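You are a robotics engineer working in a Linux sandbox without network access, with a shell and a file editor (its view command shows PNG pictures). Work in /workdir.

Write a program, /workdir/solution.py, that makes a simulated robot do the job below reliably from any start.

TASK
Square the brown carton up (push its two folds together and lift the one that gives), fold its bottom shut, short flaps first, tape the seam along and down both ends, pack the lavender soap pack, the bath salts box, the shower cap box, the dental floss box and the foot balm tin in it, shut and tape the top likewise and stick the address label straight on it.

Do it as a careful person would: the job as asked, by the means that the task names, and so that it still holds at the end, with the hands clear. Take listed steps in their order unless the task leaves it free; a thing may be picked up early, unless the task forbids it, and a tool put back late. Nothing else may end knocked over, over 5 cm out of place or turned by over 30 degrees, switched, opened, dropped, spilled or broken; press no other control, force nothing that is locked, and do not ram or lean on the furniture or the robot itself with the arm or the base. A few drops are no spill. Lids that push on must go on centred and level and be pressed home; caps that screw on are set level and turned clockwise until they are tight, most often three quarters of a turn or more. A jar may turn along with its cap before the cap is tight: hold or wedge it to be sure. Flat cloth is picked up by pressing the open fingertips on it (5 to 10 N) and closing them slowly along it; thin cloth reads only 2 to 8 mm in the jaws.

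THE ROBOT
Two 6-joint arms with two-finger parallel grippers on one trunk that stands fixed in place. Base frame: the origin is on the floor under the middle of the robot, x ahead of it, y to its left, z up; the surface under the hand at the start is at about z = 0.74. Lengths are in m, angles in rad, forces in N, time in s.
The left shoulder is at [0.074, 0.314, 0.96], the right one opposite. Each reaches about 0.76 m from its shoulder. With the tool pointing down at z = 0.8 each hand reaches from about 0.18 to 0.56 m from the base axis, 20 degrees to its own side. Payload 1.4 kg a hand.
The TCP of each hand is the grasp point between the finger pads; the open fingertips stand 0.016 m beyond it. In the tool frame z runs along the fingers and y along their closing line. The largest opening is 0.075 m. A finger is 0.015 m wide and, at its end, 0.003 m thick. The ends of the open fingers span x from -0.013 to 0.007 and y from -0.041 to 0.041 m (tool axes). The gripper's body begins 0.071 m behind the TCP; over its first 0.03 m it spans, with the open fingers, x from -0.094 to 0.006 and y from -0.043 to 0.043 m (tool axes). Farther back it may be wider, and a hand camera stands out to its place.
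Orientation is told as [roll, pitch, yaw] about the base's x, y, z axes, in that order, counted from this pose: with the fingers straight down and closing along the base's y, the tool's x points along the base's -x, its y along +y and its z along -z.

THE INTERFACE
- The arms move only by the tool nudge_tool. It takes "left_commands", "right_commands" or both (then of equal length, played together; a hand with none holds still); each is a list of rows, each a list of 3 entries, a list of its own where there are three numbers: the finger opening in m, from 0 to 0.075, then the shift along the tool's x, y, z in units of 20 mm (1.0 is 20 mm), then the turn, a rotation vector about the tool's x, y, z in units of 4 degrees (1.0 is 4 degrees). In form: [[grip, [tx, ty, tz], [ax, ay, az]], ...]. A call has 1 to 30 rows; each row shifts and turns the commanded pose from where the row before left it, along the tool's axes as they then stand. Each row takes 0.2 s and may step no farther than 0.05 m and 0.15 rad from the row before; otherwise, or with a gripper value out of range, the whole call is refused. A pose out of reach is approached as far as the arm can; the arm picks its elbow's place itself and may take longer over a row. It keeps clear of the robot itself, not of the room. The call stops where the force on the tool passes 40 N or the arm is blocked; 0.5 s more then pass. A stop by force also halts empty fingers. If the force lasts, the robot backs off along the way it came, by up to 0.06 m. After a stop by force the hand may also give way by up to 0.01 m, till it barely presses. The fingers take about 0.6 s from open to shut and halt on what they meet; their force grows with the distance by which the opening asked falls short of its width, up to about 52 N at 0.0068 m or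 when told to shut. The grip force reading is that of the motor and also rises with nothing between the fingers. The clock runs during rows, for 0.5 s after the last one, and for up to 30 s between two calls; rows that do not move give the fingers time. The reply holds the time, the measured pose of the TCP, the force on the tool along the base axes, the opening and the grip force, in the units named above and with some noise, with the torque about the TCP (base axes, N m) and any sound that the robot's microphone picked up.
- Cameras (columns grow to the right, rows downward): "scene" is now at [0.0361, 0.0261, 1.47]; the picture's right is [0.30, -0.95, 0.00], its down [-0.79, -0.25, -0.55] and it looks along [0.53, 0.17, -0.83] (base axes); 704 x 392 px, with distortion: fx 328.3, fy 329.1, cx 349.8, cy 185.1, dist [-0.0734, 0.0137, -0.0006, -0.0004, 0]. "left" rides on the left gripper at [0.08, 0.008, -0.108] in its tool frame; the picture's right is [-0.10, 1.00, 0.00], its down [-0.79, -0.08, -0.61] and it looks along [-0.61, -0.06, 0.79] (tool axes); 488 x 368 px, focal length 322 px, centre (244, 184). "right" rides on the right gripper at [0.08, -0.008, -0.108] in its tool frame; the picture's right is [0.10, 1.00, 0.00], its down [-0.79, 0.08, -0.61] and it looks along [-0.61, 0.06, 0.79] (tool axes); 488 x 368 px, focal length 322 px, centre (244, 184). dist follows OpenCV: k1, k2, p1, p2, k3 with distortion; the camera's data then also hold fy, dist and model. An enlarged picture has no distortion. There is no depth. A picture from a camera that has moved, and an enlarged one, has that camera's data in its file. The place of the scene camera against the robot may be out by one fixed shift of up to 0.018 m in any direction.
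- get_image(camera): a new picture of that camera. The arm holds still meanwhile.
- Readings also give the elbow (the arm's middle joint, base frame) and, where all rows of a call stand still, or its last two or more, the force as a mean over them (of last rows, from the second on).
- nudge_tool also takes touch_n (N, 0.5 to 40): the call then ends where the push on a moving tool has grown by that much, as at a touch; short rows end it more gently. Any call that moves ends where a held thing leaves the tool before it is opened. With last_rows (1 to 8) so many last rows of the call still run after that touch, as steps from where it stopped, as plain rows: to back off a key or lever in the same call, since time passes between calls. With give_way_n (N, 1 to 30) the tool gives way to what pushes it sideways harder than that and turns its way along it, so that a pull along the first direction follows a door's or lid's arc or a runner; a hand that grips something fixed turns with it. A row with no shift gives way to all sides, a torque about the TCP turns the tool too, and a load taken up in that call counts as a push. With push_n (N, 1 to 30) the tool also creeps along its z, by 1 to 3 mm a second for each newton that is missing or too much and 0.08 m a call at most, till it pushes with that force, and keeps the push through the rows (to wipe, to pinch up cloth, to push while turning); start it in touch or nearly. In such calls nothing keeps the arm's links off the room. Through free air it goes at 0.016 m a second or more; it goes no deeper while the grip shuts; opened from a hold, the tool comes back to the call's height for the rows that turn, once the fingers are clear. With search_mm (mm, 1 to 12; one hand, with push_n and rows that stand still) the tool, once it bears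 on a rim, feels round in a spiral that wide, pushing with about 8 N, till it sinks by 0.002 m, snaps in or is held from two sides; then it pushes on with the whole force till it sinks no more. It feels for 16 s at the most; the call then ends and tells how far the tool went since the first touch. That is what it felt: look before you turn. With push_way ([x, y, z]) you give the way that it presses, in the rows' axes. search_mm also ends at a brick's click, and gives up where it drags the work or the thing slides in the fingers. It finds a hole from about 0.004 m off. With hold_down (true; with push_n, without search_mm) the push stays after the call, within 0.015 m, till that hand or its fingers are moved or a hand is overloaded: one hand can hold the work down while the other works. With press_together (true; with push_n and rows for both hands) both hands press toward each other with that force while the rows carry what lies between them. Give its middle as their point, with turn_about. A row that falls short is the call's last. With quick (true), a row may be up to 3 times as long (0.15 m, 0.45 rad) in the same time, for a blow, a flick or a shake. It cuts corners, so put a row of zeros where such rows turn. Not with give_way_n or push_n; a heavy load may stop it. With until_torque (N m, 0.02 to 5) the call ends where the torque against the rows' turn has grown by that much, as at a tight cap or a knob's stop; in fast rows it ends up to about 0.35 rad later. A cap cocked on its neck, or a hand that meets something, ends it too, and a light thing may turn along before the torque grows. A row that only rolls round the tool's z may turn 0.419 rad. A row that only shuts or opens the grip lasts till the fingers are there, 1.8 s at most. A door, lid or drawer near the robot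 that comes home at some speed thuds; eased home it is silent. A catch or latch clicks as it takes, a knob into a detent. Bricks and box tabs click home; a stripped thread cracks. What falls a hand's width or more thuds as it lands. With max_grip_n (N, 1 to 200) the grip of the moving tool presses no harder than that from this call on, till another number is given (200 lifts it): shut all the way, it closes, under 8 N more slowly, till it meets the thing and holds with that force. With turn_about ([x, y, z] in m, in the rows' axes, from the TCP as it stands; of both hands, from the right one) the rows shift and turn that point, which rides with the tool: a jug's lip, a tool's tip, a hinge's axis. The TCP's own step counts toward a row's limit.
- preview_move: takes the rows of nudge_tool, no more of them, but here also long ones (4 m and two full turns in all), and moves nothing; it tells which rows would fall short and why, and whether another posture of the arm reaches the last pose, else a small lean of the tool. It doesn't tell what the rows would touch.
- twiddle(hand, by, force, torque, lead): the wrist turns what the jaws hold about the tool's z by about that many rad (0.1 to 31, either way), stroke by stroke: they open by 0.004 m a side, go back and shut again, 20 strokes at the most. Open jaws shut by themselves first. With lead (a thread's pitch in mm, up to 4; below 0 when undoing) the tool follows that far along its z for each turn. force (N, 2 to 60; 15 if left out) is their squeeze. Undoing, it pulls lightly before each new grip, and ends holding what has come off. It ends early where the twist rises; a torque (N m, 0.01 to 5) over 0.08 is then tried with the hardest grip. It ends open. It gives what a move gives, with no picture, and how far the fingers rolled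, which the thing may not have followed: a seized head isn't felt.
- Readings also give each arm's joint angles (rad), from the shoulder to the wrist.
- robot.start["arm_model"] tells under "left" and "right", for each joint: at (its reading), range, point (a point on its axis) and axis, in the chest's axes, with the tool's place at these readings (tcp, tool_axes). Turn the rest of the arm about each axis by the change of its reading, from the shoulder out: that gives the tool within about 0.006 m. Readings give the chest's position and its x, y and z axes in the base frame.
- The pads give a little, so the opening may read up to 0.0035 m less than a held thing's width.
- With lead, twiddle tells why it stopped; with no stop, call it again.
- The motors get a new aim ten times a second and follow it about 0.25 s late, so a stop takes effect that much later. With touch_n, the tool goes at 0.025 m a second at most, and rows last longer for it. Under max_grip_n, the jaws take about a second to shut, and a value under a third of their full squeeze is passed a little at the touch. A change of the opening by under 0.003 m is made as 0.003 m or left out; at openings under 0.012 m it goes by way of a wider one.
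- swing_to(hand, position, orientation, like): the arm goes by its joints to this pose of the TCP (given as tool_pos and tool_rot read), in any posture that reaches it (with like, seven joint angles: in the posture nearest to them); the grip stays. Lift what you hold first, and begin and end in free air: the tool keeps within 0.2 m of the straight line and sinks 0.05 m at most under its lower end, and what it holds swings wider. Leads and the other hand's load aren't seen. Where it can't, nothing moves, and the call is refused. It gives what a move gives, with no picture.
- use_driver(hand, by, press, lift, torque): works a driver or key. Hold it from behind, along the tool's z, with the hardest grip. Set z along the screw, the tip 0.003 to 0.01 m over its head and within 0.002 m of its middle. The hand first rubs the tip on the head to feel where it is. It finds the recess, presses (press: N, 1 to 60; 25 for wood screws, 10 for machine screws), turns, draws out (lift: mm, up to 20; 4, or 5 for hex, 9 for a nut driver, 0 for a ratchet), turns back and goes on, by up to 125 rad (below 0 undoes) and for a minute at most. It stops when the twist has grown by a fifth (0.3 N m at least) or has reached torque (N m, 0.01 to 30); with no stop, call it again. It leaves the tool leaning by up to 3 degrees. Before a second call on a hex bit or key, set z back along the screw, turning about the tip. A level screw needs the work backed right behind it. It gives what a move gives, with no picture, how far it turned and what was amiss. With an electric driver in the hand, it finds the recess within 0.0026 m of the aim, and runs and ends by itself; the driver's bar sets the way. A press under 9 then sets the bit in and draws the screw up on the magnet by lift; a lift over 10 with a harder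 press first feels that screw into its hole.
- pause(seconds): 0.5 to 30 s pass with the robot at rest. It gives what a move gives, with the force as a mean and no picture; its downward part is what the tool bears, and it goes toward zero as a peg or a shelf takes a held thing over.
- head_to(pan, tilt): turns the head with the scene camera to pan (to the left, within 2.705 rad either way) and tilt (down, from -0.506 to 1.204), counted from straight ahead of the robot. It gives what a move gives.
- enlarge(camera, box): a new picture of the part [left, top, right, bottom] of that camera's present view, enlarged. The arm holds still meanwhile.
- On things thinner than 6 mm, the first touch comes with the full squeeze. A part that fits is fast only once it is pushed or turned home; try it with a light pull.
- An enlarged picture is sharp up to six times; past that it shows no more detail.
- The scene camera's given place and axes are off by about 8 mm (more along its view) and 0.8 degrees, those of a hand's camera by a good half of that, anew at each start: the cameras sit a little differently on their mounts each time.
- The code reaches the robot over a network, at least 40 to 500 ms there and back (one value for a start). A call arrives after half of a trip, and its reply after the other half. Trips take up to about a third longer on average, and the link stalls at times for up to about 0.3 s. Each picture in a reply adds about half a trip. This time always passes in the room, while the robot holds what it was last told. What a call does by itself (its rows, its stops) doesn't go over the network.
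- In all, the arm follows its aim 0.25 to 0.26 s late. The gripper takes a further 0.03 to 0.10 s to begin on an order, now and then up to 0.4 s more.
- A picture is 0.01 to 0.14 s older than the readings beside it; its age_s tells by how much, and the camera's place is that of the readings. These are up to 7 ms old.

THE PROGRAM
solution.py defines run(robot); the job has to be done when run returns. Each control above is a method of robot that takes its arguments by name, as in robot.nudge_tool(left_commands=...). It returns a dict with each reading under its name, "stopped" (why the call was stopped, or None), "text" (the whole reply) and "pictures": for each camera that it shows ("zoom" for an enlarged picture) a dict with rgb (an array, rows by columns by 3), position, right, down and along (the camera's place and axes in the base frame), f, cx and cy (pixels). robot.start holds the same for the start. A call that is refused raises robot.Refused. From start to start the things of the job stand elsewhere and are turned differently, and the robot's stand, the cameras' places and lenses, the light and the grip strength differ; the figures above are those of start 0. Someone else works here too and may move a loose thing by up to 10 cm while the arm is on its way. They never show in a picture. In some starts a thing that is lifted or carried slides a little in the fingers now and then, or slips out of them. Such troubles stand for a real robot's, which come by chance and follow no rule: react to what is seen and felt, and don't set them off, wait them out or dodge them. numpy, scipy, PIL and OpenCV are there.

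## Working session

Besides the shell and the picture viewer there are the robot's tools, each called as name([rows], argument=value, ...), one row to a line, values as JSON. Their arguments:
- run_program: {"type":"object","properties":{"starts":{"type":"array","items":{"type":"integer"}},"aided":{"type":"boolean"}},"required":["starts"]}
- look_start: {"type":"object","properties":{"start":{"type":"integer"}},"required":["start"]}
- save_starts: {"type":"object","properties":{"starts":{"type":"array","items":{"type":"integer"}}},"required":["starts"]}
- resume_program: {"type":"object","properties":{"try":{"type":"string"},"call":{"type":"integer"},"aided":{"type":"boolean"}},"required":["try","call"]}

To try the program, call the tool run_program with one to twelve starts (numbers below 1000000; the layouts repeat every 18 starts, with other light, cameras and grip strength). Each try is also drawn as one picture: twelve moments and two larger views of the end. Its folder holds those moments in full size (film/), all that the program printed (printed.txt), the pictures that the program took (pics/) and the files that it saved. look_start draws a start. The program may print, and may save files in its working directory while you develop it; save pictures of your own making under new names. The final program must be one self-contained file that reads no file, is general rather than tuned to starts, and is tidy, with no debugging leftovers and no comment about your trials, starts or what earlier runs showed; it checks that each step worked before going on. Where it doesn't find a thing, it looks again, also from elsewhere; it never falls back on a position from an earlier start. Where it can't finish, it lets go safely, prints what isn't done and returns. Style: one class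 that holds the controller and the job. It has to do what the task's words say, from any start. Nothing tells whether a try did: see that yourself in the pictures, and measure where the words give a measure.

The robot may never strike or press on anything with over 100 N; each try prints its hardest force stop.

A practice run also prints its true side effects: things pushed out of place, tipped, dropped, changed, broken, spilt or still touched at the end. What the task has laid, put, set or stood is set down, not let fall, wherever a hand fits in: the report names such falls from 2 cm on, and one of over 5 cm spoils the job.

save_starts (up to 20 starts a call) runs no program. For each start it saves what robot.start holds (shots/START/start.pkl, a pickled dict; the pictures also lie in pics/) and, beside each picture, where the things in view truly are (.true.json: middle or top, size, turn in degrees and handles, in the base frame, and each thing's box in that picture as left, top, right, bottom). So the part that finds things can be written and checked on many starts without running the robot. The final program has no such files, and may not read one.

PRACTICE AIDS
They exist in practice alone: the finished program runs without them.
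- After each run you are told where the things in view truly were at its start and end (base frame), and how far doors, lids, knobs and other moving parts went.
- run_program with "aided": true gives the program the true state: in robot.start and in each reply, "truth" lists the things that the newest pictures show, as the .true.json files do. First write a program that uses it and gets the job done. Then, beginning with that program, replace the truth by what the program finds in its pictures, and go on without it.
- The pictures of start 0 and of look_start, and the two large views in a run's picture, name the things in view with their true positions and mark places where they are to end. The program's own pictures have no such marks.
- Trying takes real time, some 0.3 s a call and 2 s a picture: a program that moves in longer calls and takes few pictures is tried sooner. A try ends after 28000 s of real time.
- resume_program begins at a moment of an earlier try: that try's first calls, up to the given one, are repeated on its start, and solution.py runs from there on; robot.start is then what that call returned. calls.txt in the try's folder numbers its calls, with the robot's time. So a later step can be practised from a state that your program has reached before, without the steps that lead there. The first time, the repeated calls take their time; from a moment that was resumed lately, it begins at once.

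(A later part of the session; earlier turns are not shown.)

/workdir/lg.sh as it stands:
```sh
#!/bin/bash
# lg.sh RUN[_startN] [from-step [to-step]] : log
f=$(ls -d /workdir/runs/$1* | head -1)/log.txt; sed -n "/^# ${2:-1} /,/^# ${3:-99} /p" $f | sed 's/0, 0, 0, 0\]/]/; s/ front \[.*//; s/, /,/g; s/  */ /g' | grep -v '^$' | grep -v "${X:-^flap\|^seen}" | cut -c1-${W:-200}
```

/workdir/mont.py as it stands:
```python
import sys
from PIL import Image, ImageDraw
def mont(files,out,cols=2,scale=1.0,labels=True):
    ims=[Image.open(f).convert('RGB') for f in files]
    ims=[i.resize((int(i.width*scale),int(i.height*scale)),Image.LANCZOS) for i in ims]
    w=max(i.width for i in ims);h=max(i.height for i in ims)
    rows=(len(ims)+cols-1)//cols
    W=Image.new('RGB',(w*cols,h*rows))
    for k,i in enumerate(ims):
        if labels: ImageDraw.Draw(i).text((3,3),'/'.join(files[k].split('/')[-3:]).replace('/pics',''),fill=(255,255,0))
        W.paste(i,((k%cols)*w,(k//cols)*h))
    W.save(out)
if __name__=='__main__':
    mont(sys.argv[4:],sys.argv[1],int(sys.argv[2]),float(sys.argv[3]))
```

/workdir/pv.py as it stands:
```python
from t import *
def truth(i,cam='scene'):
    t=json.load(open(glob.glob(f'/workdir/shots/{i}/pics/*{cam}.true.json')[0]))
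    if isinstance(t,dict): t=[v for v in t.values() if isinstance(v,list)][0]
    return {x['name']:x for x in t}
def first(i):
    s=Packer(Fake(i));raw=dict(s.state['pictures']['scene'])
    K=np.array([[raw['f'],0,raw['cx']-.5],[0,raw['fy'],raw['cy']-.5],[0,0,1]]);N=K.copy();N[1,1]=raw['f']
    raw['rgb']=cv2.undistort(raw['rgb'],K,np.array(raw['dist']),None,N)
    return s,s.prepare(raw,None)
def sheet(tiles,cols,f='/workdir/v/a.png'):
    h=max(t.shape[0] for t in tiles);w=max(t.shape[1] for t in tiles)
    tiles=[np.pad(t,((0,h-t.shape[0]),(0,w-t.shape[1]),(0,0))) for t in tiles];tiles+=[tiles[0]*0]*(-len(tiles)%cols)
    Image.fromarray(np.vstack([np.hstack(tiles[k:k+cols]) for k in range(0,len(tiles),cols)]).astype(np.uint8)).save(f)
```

```bash
cd /workdir; ls runs | tail -12; W=220 X='^zzz' ./lg.sh 096_start0 3 7
```

```text
087_start0
088_start0
089_start0
090_start0
091_start0
092_start0
092_start5
093_start4
094_start5
095_start4
096_start0
096_start5
# 3 folding the short flaps of the bottom t=183 cpu=11
!here [52. 21.442 52. 19.077] [-408]
!there [ 0.43 -0.13 -102.88 55.465 22.278 52. 23.419] [11]
!drag [69,-1181,76,72] right 0 [37,433,-146,433,-132] [1,25,72]
flap l[140,-582,133]F[0,0,-1]w39.7 r[38,-77,98]F[0,0,0]w2.5 BBF=-35.2 C[443,-69,866]y-174t90 
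!survey [432,-131,866] [-103,87] [-3,0,-32,0,] [96]
seen l[-497,-302,133]F[0,0,-1]w39.7 r[322,-113,134]F[0,0,-1]w23.6 BBF=-35.2 C[367,-109,866]y-103t90 RW=86.9 
!here [62.499 23.463 56.038 15.748] [12]
[25,26] l[-92,-2,92]F[-4,-1,2]w61.7 r[91,0,94]F[4,0,2]w61.7 BBF=-35.2 C[367,-112,866]y-100t90 LBF=23.6 LW=86.6 RBF=25 RW=86.6 
[54,53] l[-72,-3,75]F[-4,-1,3]w61.7 r[71,0,78]F[4,0,3]w61.7 BBF=-35.2 C[367,-112,866]y-100t90 LBF=56.5 LW=86.5 RBF=53.6 RW=86.5 
MOVED brown carton [2,-4,0,3,0] sweep:1491 fold_short_flaps:1500
[87,87] l[-55,-2,51]F[-1,0,4]w61.7 r[54,-1,51]F[-1,0,1]w61.7 BBF=-35.2 C[369,-113,866]y-100t90 
[121,114] l[-57,-2,17]F[2,0,3]w61.7 r[54,-1,23]F[-1,0,2]w61.7 BBF=-35.2 C[369,-113,866]y-100t90 LBF=123.4 RBF=116.1 
[150,141] l[-78,-4,-8]F[2,0,1]w61.7 r[71,-1,1]F[-2,0,2]w61.7 C[369,-113,866]y-100t90 LBF=154.6 RBF=141.8 
[150,150] l[-78,-2,-10]F[2,0,1]w61.7 r[80,-1,-6]F[-2,0,2]w61.7 C[369,-113,866]y-100t90 LBF=156.7 RBF=154.8 
held l[-78,-2,-10]F[2,0,1]w61.7 r[80,-1,-6]F[-2,0,2]w61.7 C[369,-113,866]y-100t90 LBF=157 RBF=155.8 
!survey [434,-132,866] [-100,87] [-3,93,-33,93,] [99]
seen l[-509,-280,134]F[0,0,0]w61.7 r[317,-129,136]F[0,0,2]w61.7 BBF=-35.2 C[369,-112,866]y-100t90 RBF=100.7 
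# 4 folding the front flap of the bottom t=255 cpu=18
!here [ 0.001 -0.664 70. 60.864] [0]
!there [ 0.449 -0.138 -83.954 -0.085 -0.781 65.797 76.478] [5]
!drag [78,-869,77,-100] left 0 [-18,438,-134,449,-141] [0,38,17]
flap l[-22,-80,100]F[0,0,0]w2.5 r[317,-129,136]F[0,0,2]w61.7 BBF=-35.3 C[368,-112,866]y-100t89 LBF=99.6 RBF=99.8 
!survey [446,-143,866] [-84,87] [-2,93,-35,93,] [99]
seen l[-580,-136,135]F[0,0,1]w23.6 r[256,-223,136]F[0,0,2]w61.7 C[379,-146,866]y-84t90 LBF=96 RBF=95.9 
!here [-0.085 -0.91 64.443 76.592] [5]
flap l[-89,-81,96]F[0,0,0]w2.5 r[256,-223,136]F[0,0,3]w61.7 BBF=-35.4 C[377,-146,866]y-84t89 LBF=95.1 RBF=94.1 
MOVED brown carton [4,-4,-2,1,0] crease:1549
flap l[-89,-32,58]F[-1,-1,6]w2.5 r[256,-223,137]F[0,0,3]w61.7 BBF=-35.4 C[381,-147,866]y-83t90 FBF=76.9 LBF=95.1 RBF=94.1 
!survey [448,-143,866] [-83,87] [41,93,-35,93,] [100]
seen l[-582,-130,134]F[0,0,0]w23.6 r[253,-229,137]F[0,0,3]w61.7 C[381,-147,866]y-83t90 FBF=42.8 LBF=95 RBF=94.1 
# 5 folding the back flap of the bottom t=313 cpu=24
!here [ 0.085 1. 70. 78. ] [-3]
!there [ 0.496 -0.093 -122.233 -0.083 -0.519 66.591 76.057] [4]
!drag [56,-453,-311,-1244] left 0 [-1,443,-126,496,-94] [-1,65,-3]
flap l[-5,-46,88]F[0,0,0]w2.5 r[253,-229,137]F[0,0,3]w61.7 BBF=-35.4 C[381,-147,866]y-83t90 FBF=40.7 LBF=95 RBF=94.1 
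!survey [496,-93,866] [-86,87] [41,93,-33,93,] [94]
seen l[-531,-206,133]F[0,0,-1]w23.6 r[308,-271,137]F[0,0,3]w61.7 C[428,-94,866]y-85t90 FBF=42.3 RBF=94.1 
!here [ 0.068 -1. -67.811 78. ] [-50]
!there [ 0.505 -0.085 -117.929 -0.085 -0.541 67.574 76.173] [4]
!drag [55,-569,-238,-1330] left 0 [-4,426,-94,501,-90] [0,65,-2]
flap l[-9,-48,87]F[0,0,0]w2.5 r[307,-271,137]F[0,0,3]w61.7 BBF=-35.4 C[427,-95,866]y-85t90 FBF=40.8 LBF=95 RBF=94 
!survey [504,-92,866] [-87,87] [39,93,-31,93,] [95]
seen l[-525,-226,134]F[0,0,0]w23.6 r[314,-271,137]F[0,0,3]w61.7 C[435,-90,866]y-87t90 FBF=39.5 RBF=94 
!here [ 0.072 -1. -70. 78. ] [-54]
!there [ 0.52 -0.097 -118.961 -0.085 -0.773 70. 76.31 ] [4]
!drag [54,-674,-174,-1232] left 0 [1,463,-128,507,-95] [0,65,-1]
flap l[-3,-51,86]F[-1,-1,2]w2.8 r[314,-271,138]F[0,0,3]w61.7 BBF=-35.5 C[432,-97,867]y-85t90 FBF=41.4 LBF=94.9 RBF=94 
!survey [509,-99,866] [-87,87] [39,93,-31,93,] [95]
seen l[-533,-228,134]F[0,0,1]w23.6 r[306,-278,138]F[0,0,3]w61.7 C[441,-98,866]y-86t90 FBF=41.2 RBF=94 
!here [ 0.08 -0.664 -70. 78. ] [-57]
!there [ 0.477 -0.055 -117.053 -0.085 -0.507 67.216 76.335] [4]
!drag [62,-672,-248,-1313] left 0 [24,500,-89,470,-56] [-1,65,-7]
flap l[21,-49,87]F[0,0,1]w2.5 r[306,-278,138]F[0,0,3]w61.7 BBF=-35.5 C[439,-99,866]y-86t90 FBF=40 LBF=94.9 RBF=94 
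!survey [472,-54,866] [-92,87] [38,93,-30,93,] [96]
seen l[-465,-239,133]F[0,0,-1]w23.6 r[374,-209,138]F[0,0,3]w61.7 C[404,-46,866]y-92t90 FBF=39.4 RBF=94 
!here [ 0.072 0.774 -70. 78. ] [-39]
!there [ 0.477 -0.054 -115.622 -0.085 -0.995 70. 75.755] [4]
!drag [63,-669,75,-503] right 0 [-55,489,-58,478,-53] [1,62,-20]
~ [0,1,-3,3,1,-1]flap l[-465,-240,133]F[0,0,-1]w23.6 r[-59,-48,86]F[0,0,0]w3.1 BBF=-35.6 C[401,-36,866]y-95t90 FBF=38.5 LBF=94.9 RBF=93.9 
MOVED brown carton [-1,2,-4,0,-1] grip:715 leave_flap:1618 drag:1655
MOVED brown carton [3,-13,0,3,0] travel:866 park:1201 look_over:1206
!survey [480,-55,866] [-113,88] [37,93,-31,93,] [95]
seen l[-347,-397,133]F[0,0,-1]w23.6 r[426,-71,133]F[0,0,-1]w23.9 C[419,-20,866]y-112t90 FBF=38.9 RBF=93.9 
? step 5 there is no place on the table where the arms can work on the carton crease:1537 arrange:1598
!survey [480,-55,866] [-113,88] [37,93,-32,92,] [94]
seen l[-347,-397,133]F[0,0,-1]w45.6 r[426,-72,133]F[0,0,-1]w45.9 C[419,-20,866]y-112t90 FBF=38.9 RBF=93.9 
!here [-0.085 -0.566 67.52 76.378] [5]
~ [0,-1,2,-3,0,2]flap l[-347,-397,133]F[0,0,-1]w45.6 r[87,101,88]F[-1,0,0]w2.5 BBF=-32.9 C[418,-19,867]y-113t90 FBF=38.9 LBF=94.8 RBF=93.9 
MOVED brown carton [-4,0,0,-1,0] crease:1549
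flap l[-347,-397,133]F[0,0,-1]w45.6 r[90,29,56]F[1,0,8]w2.8 BBF=76.6 C[415,-20,866]y-113t90 FBF=38.9 LBF=94.8 RBF=93.9 
!survey [475,-55,866] [-113,88] [36,93,43,92,] [98]
seen l[-348,-394,133]F[0,0,-2]w45.6 r[424,-66,134]F[0,0,0]w23.6 BBF=42.6 C[414,-19,866]y-113t90 FBF=38.9 RBF=93.9 
# 6 taping the bottom t=482 cpu=55
!here [ 91.999 90.624 0.011 90. 38. 37.569 -0.062 15. 0.028 -21.072 20. 182.876] [-244]
!there [ 0.478 -0.09 -34.536 92.703 85.921 0.041 85.503 32.861 33.169 -0.071 40.763 -0.053 -65.138 49.695 131.379] [12]
!drag [-795,41,75,57] right 0 [61,486,-83,479,-88] [0,64,-101]
MOVED brown carton [-4,2,1,-1,0] grip:715 take_flap:1606 drag:1651
flap l[-348,-394,133]F[0,0,-2]w45.6 r[58,-50,88]F[0,0,1]w2.8 BBF=42.6 C[411,-18,867]y-114t90 FBF=37.1 LBF=94.8 RBF=93.9 
MOVED brown carton [0,0,-4,-1,-1] grip:715 leave_flap:1618 drag:1655
!survey [477,-90,866] [146,87] [36,93,42,92,] [96]
seen l[475,-294,133]F[0,0,-2]w45.6 r[5,402,134]F[0,0,0]w23.6 BBF=42.6 C[532,-25,866]y146t90 LBF=94.7 RBF=93.9 
!here [ 91.565 92.225 0.04 90. 27.099 29.559 -0.072 25.412 -0.063 -71.838 46.423 154.813] [14]
found gun r [418,-483,-122] [-11,-6,-1] 31
MOVED brown carton [3,4,0,0,-2] tape:1930
MOVED brown carton [-5,1,1,-5,2] tape:1931
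!survey [474,-77,866] [144,87] [90,93,90,92,] [50,51]
shut l[73,20,55]F[2,1,19]w38.4 r[-172,328,-43]F[0,1,-2]w22.0 BBF=80.5 C[530,-20,867]y141t90 FBF=44 LBF=94.7 RBF=93.8 
[ 137 -1 -58 t 4 3 3 ][ 130 -1 -52 t 5 4 8 ]MOVED brown carton [-11,8,0,0,0] roll:1906 run_tape:1960 tape:1939
[ 121 1 -54 t 4 4 9 ][ 119 0 -52 t 3 4 12 ][ 118 0 -51 t 2 4 12 ][ 116 -1 -50 t 2 4 13 ][ 116 -1 -43 t 1 5 13 ][ 116 0 -34 t 1 6 14 ][ 116 1 -26 t 1 5 14 ][ 117 1 -17 t 1 5 14 ][ 117 1 -14 t 0 5 11 ][ 116 0 -13 t 0 4 10 
[ 99 -1 17 t 0 5 11 ][ 99 -1 14 t -13 5 19 ]MOVED brown carton [-1,-1,-5,0,-2] roll:1906 run_tape:1964 tape:1939
[ 99 0 10 t -15 6 14 ][ 99 0 10 t -20 6 11 ][ 98 0 9 t -27 6 8 ][ 96 0 9 t -34 6 6 ][ 95 1 9 t -40 6 4 ][ 95 1 9 t -40 6 3 ]MOVED brown carton [-10,9,3,4,1] roll:1906 run_tape:1965 tape:1939
[ 83 8 12 t -40 5 3 ]!cmdgap [-1,562,138] ease_off 1706
MOVED brown carton [20,122,12,-10,-2] travel:866 run_tape:1968 tape:1939
?desync left [0,-14,16,-148,-71,-94]
? step 6 the left arm has not followed its command tape:1939 run_tape:1968 travel:871
MOVED brown carton [-3,2,-15,0,1] grip:715 release:1814 let_go:2189
MOVED brown carton [-5,15,0,-2,0] let_go:2192
MOVED brown carton [-78,160,0,-12,0] travel:866 park:1201 let_go:2193
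MOVED lavender soap pack [-56,158,0,9,0] travel:866 park:1201 let_go:2193
MOVED bath salts box [7,12,0,-18,0] travel:866 park:1201 let_go:2193
!survey [474,-77,866] [144,87] [90,93,90,92,] [0]
seen l[474,-269,134]F[0,0,0]w62.3 r[-19,410,134]F[0,0,0]w74.7 BBF=49.9 C[439,294,866]y122t90 FBF=42.2 LBF=94.4 RBF=93.3 
?look again 0.030846738253114646
!survey [366,252,866] [121,90] [90,93,90,92,] [92]
seen l[204,15,134]F[0,0,0]w62.3 r[-512,450,134]F[0,0,0]w74.7 BBF=49.9 C[439,294,866]y122t90 FBF=42.2 LBF=94.4 RBF=93.3 
found gun s [410,-488,-121] [-11,-3,1] 21
!here [ 91.995 91.803 0.025 90. 38. 37.336 -0.043 15. 0.038 -95.599 20. 77.292] [-183]
found gun r [410,-490,-122] [-11,-5,0] 30
!survey [365,250,866] [121,90] [90,93,90,92,] [95,28]
shut l[48,5,49]F[0,0,16]w34.4 r[-626,318,-44]F[0,0,-2]w22.0 C[437,292,866]y122t90 LBF=94.4 RBF=93.9 
[ 138 0 -50 t 0 4 7 ][ 128 -1 -51 t 0 4 7 ][ 123 -3 -49 t 0 5 7 ][ 122 -2 -50 t 0 6 7 ][ 121 -1 -50 t 0 8 7 rip][ 120 -1 -51 t 0 8 7 ][ 119 0 -40 t 0 9 7 ][ 119 0 -36 t 0 9 6 rip][ 119 1 -27 t 0 10 8 ][ 120 1 -24 t 0 9 8
!survey [364,250,866] [122,90] [92,93,90,92,] [93]
seen l[204,9,133]F[0,0,-1]w56.1 r[-509,450,133]F[0,0,-1]w75.0 C[437,293,866]y122t90 LBF=94.9 RBF=94.4 
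found gun s [410,-486,-121] [-11,-4,1] 20
!here [ 92.011 91.166 0.009 90. 38. 37.153 -0.044 15. -0.074 -88.115 20. 173.127] [-180]
found gun r [409,-488,-123] [-12,-6,-1] 31
!survey [366,250,866] [121,90] [90,93,90,92,] [89,31]
shut l[55,13,50]F[1,1,16]w33.8 r[-625,315,-44]F[0,0,-1]w22.0 C[438,293,866]y122t90 LBF=94.9 RBF=94.4 
[ 138 -1 -48 t -1 4 7 ][ 127 -2 -53 t -1 5 6 ][ 123 -2 -51 t 0 6 8 ][ 122 -1 -51 t 0 7 8 ][ 121 -1 -50 t 0 8 9 rip][ 120 -1 -49 t 0 8 8 ][ 119 0 -43 t 0 9 8 ][ 118 -1 -35 t 0 9 9 rip][ 118 0 -28 t 0 9 10 ][ 119 1 -24 t 0
[ 17 2 9 t -10 -2 0 ]!cmdgap [8,418,62] ease_off 1706
? step 6 the left hand cannot reach that far tape:1939 run_tape:1968 travel:852
```

```bash
cd /workdir && W=220 X='^zzz' ./lg.sh 092_start0 3 7 | cut -c1-260; cat dry.py
```

```text
# 3 folding the short flaps of the bottom t=175 cpu=9
!here [59.159 31.153 52. 29.943] [-250]
!there [ 0.445 0.014 95.173 57.889 24.001 64.082 21.905] [11]
!drag [76,78,-545,77] left 2 [3,454,11,447,14] [-1,57,-51]
flap l[-4,101,90]F[0,0,0]w2.5 r[-73,471,133]F[0,0,-1]w39.7 BBF=-34.4 C[498,82,866]y147t90 
!survey [443,13,866] [96,92] [0,0,-35,0,] [98]
seen l[425,151,132]F[0,0,-1]w23.6 r[-411,238,133]F[0,0,-1]w39.7 BBF=-34.8 C[528,27,866]y96t90 
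!here [59.072 21.008 55.172 22.899] [12]
[27,26] l[90,3,93]F[4,0,2]w61.7 r[-92,0,91]F[-4,0,1]w61.7 BBF=-34.8 C[528,25,866]y96t90 LBF=24.4 RBF=26.1 
[55,53] l[70,3,76]F[4,1,3]w61.7 r[-73,1,76]F[-4,0,3]w61.7 BBF=-34.8 C[528,25,866]y96t90 LBF=53.1 RBF=57.3 
[90,85] l[55,2,48]F[0,0,3]w61.7 r[-56,1,52]F[0,0,2]w61.7 BBF=-34.8 C[528,25,866]y96t90 RBF=93.7 
[120,111] l[58,2,18]F[-2,0,3]w61.7 r[-53,1,26]F[1,0,3]w61.7 BBF=-34.8 C[528,25,866]y96t90 LBF=112.6 RBF=122.1 
[150,139] l[78,2,-6]F[-2,0,2]w61.7 r[-69,2,2]F[2,0,2]w61.7 C[528,25,866]y96t90 LBF=140.2 RBF=150.7 
[150,150] l[80,2,-11]F[-3,0,0]w61.7 r[-78,1,-7]F[2,0,1]w61.7 C[528,25,866]y96t90 LBF=153.9 RBF=155.9 
held l[80,2,-11]F[-3,0,0]w61.7 r[-78,1,-7]F[2,0,1]w61.7 C[528,25,866]y96t90 LBF=154.7 RBF=156.7 
!survey [443,14,866] [96,90] [1,93,-35,93,] [96]
seen l[423,152,134]F[0,0,0]w61.7 r[-411,236,134]F[0,0,0]w61.7 BBF=-34.8 C[528,25,866]y96t90 LBF=93.5 RBF=94.9 
# 4 folding the front flap of the bottom t=246 cpu=14
!here [ 0.085 0.026 67.105 76.253] [5]
flap l[86,-76,97]F[1,0,1]w2.5 r[-412,236,134]F[0,0,0]w61.7 BBF=-34.8 C[527,25,866]y97t90 LBF=93.5 RBF=94.8 
MOVED brown carton [-4,-3,0,-1,3] crease:1542
flap l[87,-27,58]F[2,2,8]w2.5 r[-412,236,134]F[0,0,0]w61.7 BBF=-34.8 C[526,25,866]y96t90 FBF=76.4 LBF=93.5 RBF=94.8 
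!survey [441,15,866] [96,90] [43,93,-35,93,] [96]
seen l[423,149,134]F[0,0,0]w23.6 r[-412,236,134]F[0,0,0]w61.7 BBF=-34.8 C[526,26,866]y96t90 LBF=93.5 RBF=94.8 
# 5 folding the back flap of the bottom t=277 cpu=15
!here [ -0.085 1. -66.514 60. ] [-2]
!there [ 0.472 0.018 42.076 0.085 0.688 70. 76.237] [4]
!drag [75,75,76,75] right 0 [-16,460,25,469,13] [-1,29,-53]
flap l[424,149,135]F[0,0,0]w23.6 r[-15,-44,87]F[0,-1,0]w2.5 BBF=-34.8 C[525,26,866]y96t90 FBF=43.8 LBF=93.4 RBF=94.8 
!survey [466,12,866] [44,90] [43,93,-34,93,] [96]
seen l[125,446,135]F[0,0,1]w23.6 r[-455,-164,134]F[0,0,-1]w23.6 BBF=-34.8 C[527,-41,866]y44t90 LBF=93.4 
!here [ 0.085 1. 70. 76.026] [4]
flap l[125,446,136]F[0,0,1]w23.6 r[-85,104,88]F[0,0,0]w2.8 BBF=-36.2 C[526,-40,866]y44t90 FBF=43.3 LBF=93.4 RBF=94.7 
flap l[125,446,136]F[0,0,1]w23.6 r[-87,31,59]F[0,0,7]w2.8 BBF=75.8 C[526,-42,866]y44t90 FBF=43.3 LBF=93.4 RBF=94.7 
!survey [465,12,866] [43,90] [43,93,40,93,] [98]
seen l[126,446,136]F[0,0,2]w23.6 r[-452,-166,132]F[0,0,-1]w23.6 BBF=42.2 C[525,-42,866]y44t90 LBF=93.4 
# 6 taping the bottom t=332 cpu=22
!here [ 85. 84.053 -0.003 83.957 16.01 37.99 -0.055 0.013 -0.082 -0. 153.555 0. 54.154] [-373]
!there [ 0.481 -0.047 -29.569 87.533 84.433 0.019 84.666 31.549 37.385 -0.04 45.046 -0.013 0.024 -65.88 54.895 81.678] [0]
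!drag [57,-898,39,75] right 2 [80,475,-35,478,-49] [1,64,-74]
MOVED brown carton [-4,-1,1,-1,0] grip:708 take_flap:1596 drag:1641
flap l[126,446,137]F[0,0,2]w23.6 r[-80,48,86]F[2,1,-1]w2.8 BBF=39.6 C[523,-42,867]y43t90 FBF=43.3 LBF=93.4 RBF=94.7 
!survey [480,-49,866] [-30,88] [42,93,38,93,] [95]
seen l[-436,292,137]F[0,0,3]w23.6 r[-12,-436,134]F[0,0,0]w23.6 C[449,-111,866]y-30t90 FBF=43.3 
!here [ 93.412 89.705 0.035 89.319 27.802 35.944 -0.073 17.991 -0.006 0.026 -55.915 50.292 78.306] [1]
!there [ 0.476 -0.065 -39.075 89.291 89.397 0.035 90. 25.718 28.458 -0.074 21.207 -0.07 0.035 -76.05 44.902 -172.269] [1]
found gun r [485,-482,-118] [-12,-7,-1] 31
!cmdgap [222,-7,156] travel 859
~ [0,-3,5,-1,-1,0]MOVED brown carton [2,5,-1,0,2] tape:1920
!survey [482,-47,866] [-31,88] [90,93,90,93,] [89,37]
shut l[-81,-6,50]F[-1,0,16]w34.4 r[205,-338,-46]F[0,-1,-2]w22.0 C[449,-109,866]y-30t90 LBF=93.3 RBF=94.6 
[ 134 -3 -63 t 2 1 1 ][ 128 -1 -54 t 5 3 9 ][ 126 -1 -54 t 4 4 11 ][ 125 -1 -53 t 3 4 13 ][ 124 0 -51 t 2 5 15 rip][ 123 0 -51 t 2 5 16 ][ 121 0 -41 t 1 5 16 ][ 120 0 -33 t 1 5 15 rip]MOVED brown carton [-4,2,4,0,0] roll
[ 118 0 -22 t 1 5 15 ][ 118 -1 -19 t 1 5 12 ][ 119 1 -11 t 0 6 11 ][ 119 1 -7 t 0 5 9 ][ 118 1 -6 t 0 5 6 ][ 118 1 -7 t 0 4 5 ][ 117 1 -5 t 0 3 6 ]MOVED brown carton [3,-2,-4,0,0] roll:1895 round_corner:1909 run_tape:195
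[ 98 -4 8 t 0 3 9 ][ 91 2 9 t 28 5 1 rip][ 91 1 8 t 29 4 1 ][ 92 1 7 t 28 3 1 ][ 93 -1 6 t 24 2 0 ][ 90 1 7 t 18 3 0 rip][ 74 1 7 t 11 2 0 ][ 59 2 7 t 3 1 0 rip][ 39 0 7 t -4 0 0 rip]hold l[-8,27,63]F[0,0,12]w39.1 r[67,2
[ 23 -1 7 t -6 0 0 rip][ 17 -2 8 t -6 0 0 rip][ 16 -6 8 t -8 2 0 ][ 15 -11 8 t -16 5 0 ][ 14 -15 11 t -23 12 0 ]MOVED brown carton [-14,-1,0,0,0] roll:1895 run_tape:1959 tape:1928
[ 3 -22 13 t -30 19 0 ][ -70 13 7 t -37 26 0 rip][ -81 12 8 t -30 19 0 ][ -88 10 7 t -23 12 0 rip][ -95 5 7 t -16 6 0 ][ -94 5 9 t -8 3 0 ][ -93 2 9 t -3 -1 0 ][ -94 0 10 t -1 -2 0 ][ -97 -1 9 t -1 -1 0 ][ -102 -2 9 t -1
[ -135 -2 -12 t -2 -1 0 ][ -134 -2 -16 t 0 0 21 ][ -133 -1 -17 t 0 1 22 ]MOVED brown carton [5,1,0,1,0] roll:1895 run_tape:1962 tape:1928
[ -129 -1 -16 t 0 2 21 rip][ -126 0 -16 t 0 2 18 ][ -126 2 -27 t 0 3 13 rip][ -126 1 -44 t 0 1 8 rip][ -126 0 -55 t 0 1 6 ][ -125 0 -57 t 0 1 5 ][ -125 0 -57 t 0 0 5 ]MOVED brown carton [8,-3,0,0,0] roll:1895 run_tape:19
[ -122 -1 -56 t 0 0 4 snap][ -123 0 -57 t 0 1 4 ][ -123 0 -57 t 0 1 4 ][ -124 1 -57 t 0 1 3 ][ -127 0 -59 t 0 0 3 ][ -139 -3 -60 t 0 0 5 ][ -150 -3 -59 t 0 2 7 ]cut l[-9,25,63]F[0,-1,12]w38.7 r[-235,25,251]F[0,1,-1]w22.0
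MOVED brown carton [-8,15,28,-1,6] ease_off:1696 tape:1929
MOVED brown carton [-7,-4,-28,1,-6] travel:859 park:1195 tape:1930
!survey [463,-39,866] [-29,88] [90,93,90,93,] [94]
seen l[-411,296,134]F[0,0,0]w40.0 r[3,-437,132]F[0,0,-2]w59.8 C[432,-101,866]y-29t90 
!taped [24,24,25,25,25,24,25,26,25,25,25,24,25,26,26,25,26,26,26,25,25]
# 7 turning the carton over t=506 cpu=47
"dry run of solution.py on a perfect, contact-free robot: dry.py [-q] start..."
import glob,json,sys,pickle,numpy as np,runpy,os,io,contextlib,traceback
os.environ['OMP_NUM_THREADS']='1'
os.makedirs('/tmp/dry',exist_ok=True);os.chdir('/tmp/dry');g=runpy.run_path(os.environ.get('SOL','/workdir/solution.py'));globals().update({k:v for k,v in g.items() if not k.startswith('__')})
CORNER={0:(598,213),1:(560,60),2:(490,250),3:(608,225),4:(603,58),5:(552,113),6:(471,-239),7:(517,217),8:(602,103),9:(491,183),10:(551,44),11:(507,56),12:(559,145),13:(552,47),14:(542,47),15:(642,222),16:(543,74),17:(510,88)}
def truths(i):
    out={}
    for j in [i]+list(range(i%18,200,18)):
        for f in sorted(glob.glob(f'/workdir/shots/{j}/pics/*.true.json'),reverse=True):
            t=json.load(open(f));t=t if isinstance(t,list) else [v for v in t.values() if isinstance(v,list)][0]
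            for x in t:
                if 'centre' in x: out.setdefault(x['name'],x)
    return out
class Dry:
    class Refused(Exception): pass
    def __init__(s,i):
        s.i=i;s.start=pickle.load(open('/workdir/shots/%s/start.pkl'%(i if i<36 else i%18),'rb'));s.pics=s.start['pictures']
        s.T={h:pose(s.start[h+'_tool_pos'],Rotation.from_euler('xyz',s.start[h+'_tool_rot']).as_matrix()@DOWN) for h in HANDS}
        if 'STATE' in g:
            import base64;d=pickle.loads(base64.b64decode(STATE));s.T=dict(d['command'])
            for h in HANDS:s.start[h+'_grip_width']=d['opening'][h]
        s.n=0;s.start.update(s.rep())
    def rep(s):
        r={'stopped':None,'text':''}
        for h in HANDS: r[h+'_tool_pos']=list(s.T[h][:3,3]);r[h+'_tool_rot']=list(Rotation.from_matrix(s.T[h][:3,:3]@DOWN).as_euler('xyz'))
        return r
    def nudge_tool(s,**k):
        s.n+=1;r={}
        for h in HANDS:
            for gq,t,a in k.get(h+'_commands',[]): s.T[h]=s.T[h]@pose(np.array(t)*.02,from_rotvec(np.array(a)*4*DEG));r[h+'_grip_width']=max(gq,0 if any(f.name=='stick_label' for f in traceback.extract_stack()) else .003)
        return {**s.rep(),**r}
    def pause(s,**k): return s.rep()
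    head_to=preview_move=swing_to=pause
def look_round(s):
    i=s.robot.i;s.park(*HANDS);f=f'/workdir/lay/{i%18}.pkl'
    if os.path.exists(f):
        d=pickle.load(open(f,'rb'));s.table=d['table']
        for n,T in d['things'].items(): s.put(n,T)
    else:
        s.table=flat_pose(*vec(*CORNER[i%18])/1e3,-45*(i%18==6));T=truths(i)
        for n in [*SHAPES,'carton']:
            t=T.get({'carton':'brown carton','gun':'blue tape gun','label':'address label'}.get(n,n))
            if t is None: F=s.table@{'label':moved(.12,-.37,0),'gun':moved(-.08,-.6,0),'carton':moved(-.1,-.25,0)@spun(Z,-90)}.get(n,moved(-.1,.3,0))
            else: F=flat_pose(*t['centre'][:2],t['yaw']);F=F@moved(.075,0,0) if n=='carton' else F@spun(Z,90) if n=='label' else F
            s.put(n,F)
    s.room['furniture']=placed(s.table,FURNITURE);s.gun_home=s.things['gun']
P=Packer;P.look_round=look_round;P.survey=lambda *a,**k:1.0;P.round_corner=lambda s,seam,c,w,i:c+.012*w+.006*i
P.rollrep=P.rep=P.dsave=P.hand_picture=P.scene_picture=P.dfound=P.dlog=lambda *a,**k:0
P.find=lambda s,n:s.things[n];P.still_there=P.holding=P.taped=P.labelled=P.lies_in_carton=P.carton_stays=lambda *a,**k:True
def lic(s,n):
    sp=next(r[n] for r in ROWS if n in r);s.packed[n],=placed(inv(s.carton)@floor_of(s.carton)@moved(sp,ROW,0),[box_of(GOODS[n])]);s.park(*HANDS);return True
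P.lies_in_carton=lic
P.look_over=lambda s,*a,**k:s.park(*HANDS)
P.where_held=lambda s,name,grasp:grasp
P.labelled=lambda s:label_place(s.carton,1,1)
P.find=lambda s,n:s.things[n]
P.find_flat=lambda s:s.park(*HANDS)
g["print"].__globals__["QUIET"]=0;g["print"].__globals__["open"]=lambda *a:io.StringIO()
args=[a for a in sys.argv[1:] if a[0]!='-'];quiet='-q' in sys.argv
for i in map(int,args):
    d=Dry(i);out=io.StringIO();t0=time.process_time();err=''
    try:
        with contextlib.redirect_stdout(out): g['run'](d)
    except Exception: err='\n'.join([f'{f.name}:{f.lineno} {f.line[:110]}' for f in traceback.extract_tb(sys.exc_info()[2])[-3:]]+[repr(sys.exc_info()[1])[:200]])
    L=out.getvalue().split('\n');open(f'/tmp/dry/{i}.txt','w').write('\n'.join(L)+err)
    print(i,'calls',d.n,'cpu',round(time.process_time()-t0),'drags',sum('!drag' in l for l in L),'gaps',sum('cmdgap' in l for l in L),*[l[:150] for l in L if l.startswith(('Not','?'))],err,flush=True)
    if not quiet: print(*[l[l.index('!'):][:150] for l in L if '!' in l and 'cmdgap' not in l][-24:],*[l[l.index('!'):] for l in L if 'cmdgap' in l][:4],sep='\n')
```

```bash
cd /workdir && W=220 X='^zzz' ./lg.sh 096_start5 6 7 | head -30 | cut -c1-200; cat ov.py; ls runs/096_start5 runs/096_start5/pics | head -40 | tr '\n' ' '; grep -n "get_image\|enlarge" runs/096_start5/calls.txt | tail -22 | cut -c1-150
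```

```text
# 6 taping the bottom t=402 cpu=30
!here [ 92.001 90.983 0.032 89.96 38. 37.841 -0.076 15. 0.016 -56.38 20. 60.881] [-347]
!there [ 0.436 -0.192 144.415 88.833 75.066 0.037 85.869 33.463 36.394 -0.076 34.544 -0.044 -56.324 54.621 96.304] [12]
!drag [55,-1329,68,76] right 2 [79,445,-132,434,-193] [0,65,-91]
flap l[293,455,133]F[0,0,-1]w23.6 r[-78,49,87]F[0,0,1]w2.6 BBF=40.1 C[534,-109,866]y58t90 FBF=40.3 LBF=93.6 RBF=93.2 
~ [-3,0,-1,0,-1,-2]!survey [439,-196,866] [-35,87] [39,93,38,93,] [95]
seen l[-507,396,133]F[0,0,-1]w23.6 r[-27,-294,136]F[0,0,2]w23.6 BBF=38.4 C[412,-245,866]y-33t90 FBF=40.3 LBF=93.6 RBF=93.2 
!here [ 92.155 73.369 0.05 81.316 28.308 37.295 -0.058 39.257 -0.039 -59.13 51.773 101.449] [13]
found gun r [398,-547,20] [-26,-12,-3] 29
MOVED brown carton [2,4,-1,0,2] tape:1930
MOVED brown carton [-33,6,-3,-8,-6] tape:1931
!survey [427,-188,866] [-42,87] [90,93,90,93,] [50,43]
shut l[-64,-30,53]F[-4,-3,19]w38.2 r[216,-323,-42]F[0,1,-1]w21.8 BBF=39.4 C[381,-236,863]y-41t84 FBF=77 LBF=93.5 RBF=93.1 
[ 138 -1 -59 t 2 1 1 ][ 128 1 -51 t 3 2 6 ][ 115 -2 -52 t 2 1 7 ][ 110 -1 -51 t 2 2 8 ][ 109 -1 -50 t 1 3 9 ][ 108 -1 -50 t 1 4 9 ][ 108 2 -42 t 1 4 9 ][ 106 0 -36 t 1 3 9 ][ 107 -1 -27 t 0 3 10 ][ 10
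[ 93 1 16 t 0 1 10 ][ 92 -1 17 t 0 0 10 ][ 92 -1 18 t 0 1 10 ][ 94 -1 16 t 16 1 14 ][ 95 -1 15 t 12 2 10 ][ 99 -1 13 t 5 3 8 ][ 101 -3 11 t -2 3 6 ][ 100 -3 11 t -10 5 4 ][ 97 -2 12 t -17 7 3 ][ 95 -2
MOVED brown carton [-6,11,0,-2,0] travel:866 run_tape:1968 tape:1939
hold l[-40,55,67]F[0,0,13]w39.4 r[50,31,239]F[4,3,4]w21.8 BBF=60.7 C[352,-205,866]y-41t90 FBF=45.7 LBF=93.5 RBF=93.1 
MOVED brown carton [-4,-3,0,0,0] roll:1906 run_tape:1971 tape:1939
[ 51 -5 7 t -25 6 2 ]MOVED brown carton [-5,1,0,-2,0] roll:1906 run_tape:1971 tape:1939
[ 47 -11 7 t -32 9 1 ]MOVED brown carton [-11,7,0,-3,0] roll:1906 run_tape:1971 tape:1939
[ 38 -17 7 t -39 15 1 ]MOVED brown carton [-8,7,0,-2,0] roll:1906 run_tape:1971 tape:1939
[ 30 -23 7 t -40 23 1 ]MOVED brown carton [-8,7,0,-3,0] roll:1906 run_tape:1971 tape:1939
[ 22 -27 7 t -40 30 1 ]MOVED brown carton [-10,10,0,-3,0] roll:1906 run_tape:1971 tape:1939
[ 12 -33 6 t -40 37 0 ]MOVED brown carton [-13,16,0,-6,0] roll:1906 run_tape:1971 tape:1939
[ 0 -42 7 t -40 40 0 ]MOVED brown carton [-8,17,0,-7,0] roll:1906 run_tape:1971 tape:1939
[ -15 -44 7 t -40 40 0 ][ -88 29 8 t -40 40 0 ][ -98 28 8 t -33 33 0 ][ -106 23 7 t -26 26 0 ]!cmdgap [100,297,7] roll 1906
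[ -105 19 9 t -18 18 0 ]!cmdgap [105,297,5] roll 1906
[ -104 13 9 t -11 11 0 ]!cmdgap [111,297,5] roll 1906
[ -100 5 10 t -4 4 0 ]!cmdgap [113,297,5] roll 1906
[ -100 3 10 t 0 1 0 ]!cmdgap [114,297,2] roll 1906
from pv import *
def state(run,tag):
    d=glob.glob(f'/workdir/runs/{run}*')[0];s=Packer.__new__(Packer);s.__dict__.update(pickle.load(open(f'{d}/{tag}.pkl','rb')));s.dir=d;s.random=np.random.default_rng(0);s.state={};return s
def pic(s,name):
    raw=load(glob.glob(f'{s.dir}/pics/{name}*.png')[0]);hand='left' if 'left' in name else 'right' if 'right' in name else None
    for h in HANDS:
        T=camera_pose(raw)@inv(s.mounts[h]) if h==hand else s.command[h]
        s.state[h+'_tool_pos']=place(T);s.state[h+'_tool_rot']=Rotation.from_matrix(T[:3,:3]@DOWN).as_euler('xyz');s.state.setdefault(h+'_grip_width',.06)
    return s.prepare(raw,hand)
def over(p,blocks=(),points=(),k=1,c=(255,0,0),im=None):
    im=cv2.resize((p['rgb']*(.6+.4*p['clear'][...,None])).astype(np.uint8),None,fx=k,fy=k) if im is None else im
    px=lambda P:((project(p,P)+.5)*k).astype(np.int32)
    for T,h in blocks: cv2.polylines(im,[cv2.convexHull(px(apply(T,CORNERS*h)))],True,c,1)
    for q in px(np.reshape(points,(-1,3))): cv2.circle(im,tuple(map(int,q)),2,c,-1)
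    return im
runs/096_start5: calls.txt film film.png log.txt pics printed.txt s1.pkl s2.pkl s3.pkl s4.pkl s5.pkl s6.pkl solution.py  runs/096_start5/pics: 000_left.json 000_left.png 000_right.json 000_right.png 000_scene.json 000_scene.png 007_scene.json 007_scene.png 008_zoom.json 008_zoom.png 010_scene.json 010_scene.png 011_zoom.json 011_zoom.png 012_zoom.json 012_zoom.png 015_left.json 015_left.png 017_left.json 017_left.png 019_left.json 019_left.png 022_left.json 022_left.png 119:119 225.2 s enlarge
127:127 239.6 s enlarge
138:138 268.1 s enlarge
149:149 298.4 s enlarge
156:156 314.3 s enlarge
168:168 342.7 s enlarge
179:179 372.2 s enlarge
190:190 400.9 s enlarge
201:201 434.1 s enlarge
203:203 441.0 s get_image
210:210 456.2 s enlarge
211:211 456.4 s get_image
284:284 552.9 s enlarge
299:299 584.8 s enlarge
300:300 585.3 s enlarge
301:301 585.9 s enlarge
303:303 595.3 s get_image
307:307 600.7 s enlarge
318:318 616.9 s enlarge
319:319 617.4 s enlarge
321:321 626.7 s get_image
325:325 632.0 s enlarge
```

```bash
cd /workdir && ls runs/096_start5/pics | grep png | tail -14 | tr '\n' ' '; grep -n "get_image\|enlarge" runs/096_start0/calls.txt | sed -n '36,48p' | tr '\n' ' '; ls runs/096_start0/pics | grep png | tail -26 | tr '\n' ' '; python3 mont.py v/a.png 3 1 runs/096_start5/pics/201_zoom.png runs/096_start5/pics/210_zoom.png runs/096_start5/pics/211_left.png; stat -c '%y %n' runs/096_start0/solution.py runs/096_start0/film.png runs/096_start0/pics/007_scene.png runs/092_start0/pics/007_scene.png runs/092_start0/film.png; tail -1 runs/096_start0/calls.txt; tail -1 runs/092_start0/calls.txt
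```

```text
237_zoom.png 239_right.png 247_zoom.png 248_left.png 325_zoom.png 341_zoom.png 342_zoom.png 343_zoom.png 345_right.png 349_zoom.png 361_zoom.png 362_zoom.png 364_right.png 368_zoom.png 147:147 311.6 s enlarge 158:158 340.0 s enlarge 168:168 367.5 s enlarge 178:178 395.9 s enlarge 188:188 423.3 s enlarge 198:198 448.6 s enlarge 199:199 449.0 s enlarge 202:202 451.7 s enlarge 213:213 481.1 s enlarge 224:224 514.4 s enlarge 226:226 519.9 s get_image 233:233 534.3 s enlarge 234:234 534.5 s get_image 191_zoom.png 202_zoom.png 213_zoom.png 224_zoom.png 235_zoom.png 236_zoom.png 239_zoom.png 252_zoom.png 264_zoom.png 266_right.png 274_zoom.png 275_left.png 317_zoom.png 331_zoom.png 332_zoom.png 333_zoom.png 335_right.png 343_zoom.png 344_left.png 373_zoom.png 387_zoom.png 388_zoom.png 390_right.png 397_zoom.png 398_left.png 429_zoom.png 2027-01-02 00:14:59.811275100 +0000 runs/096_start0/solution.py
1970-01-01 00:00:00.000000000 +0000 runs/096_start0/film.png
1970-01-01 00:00:00.000000000 +0000 runs/096_start0/pics/007_scene.png
1970-01-01 00:00:00.000000000 +0000 runs/092_start0/film.png
382 763.8 s enlarge
343 721.1 s enlargeTraceback (most recent call last):
  File "/workdir/mont.py", line 14, in <module>
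    mont(sys.argv[4:],sys.argv[1],int(sys.argv[2]),float(sys.argv[3]))
    ~~~~^^^^^^^^^^^^^^^^^^^^^^^^^^^^^^^^^^^^^^^^^^^^^^^^^^^^^^^^^^^^^^
  File "/workdir/mont.py", line 4, in mont
    ims=[Image.open(f).convert('RGB') for f in files]
         ~~~~~~~~~~^^^
    fp = builtins.open(filename, "rb")
FileNotFoundError: [Errno 2] No such file or directory: 'runs/096_start5/pics/201_zoom.png'
stat: cannot statx 'runs/092_start0/pics/007_scene.png': No such file or directory
```

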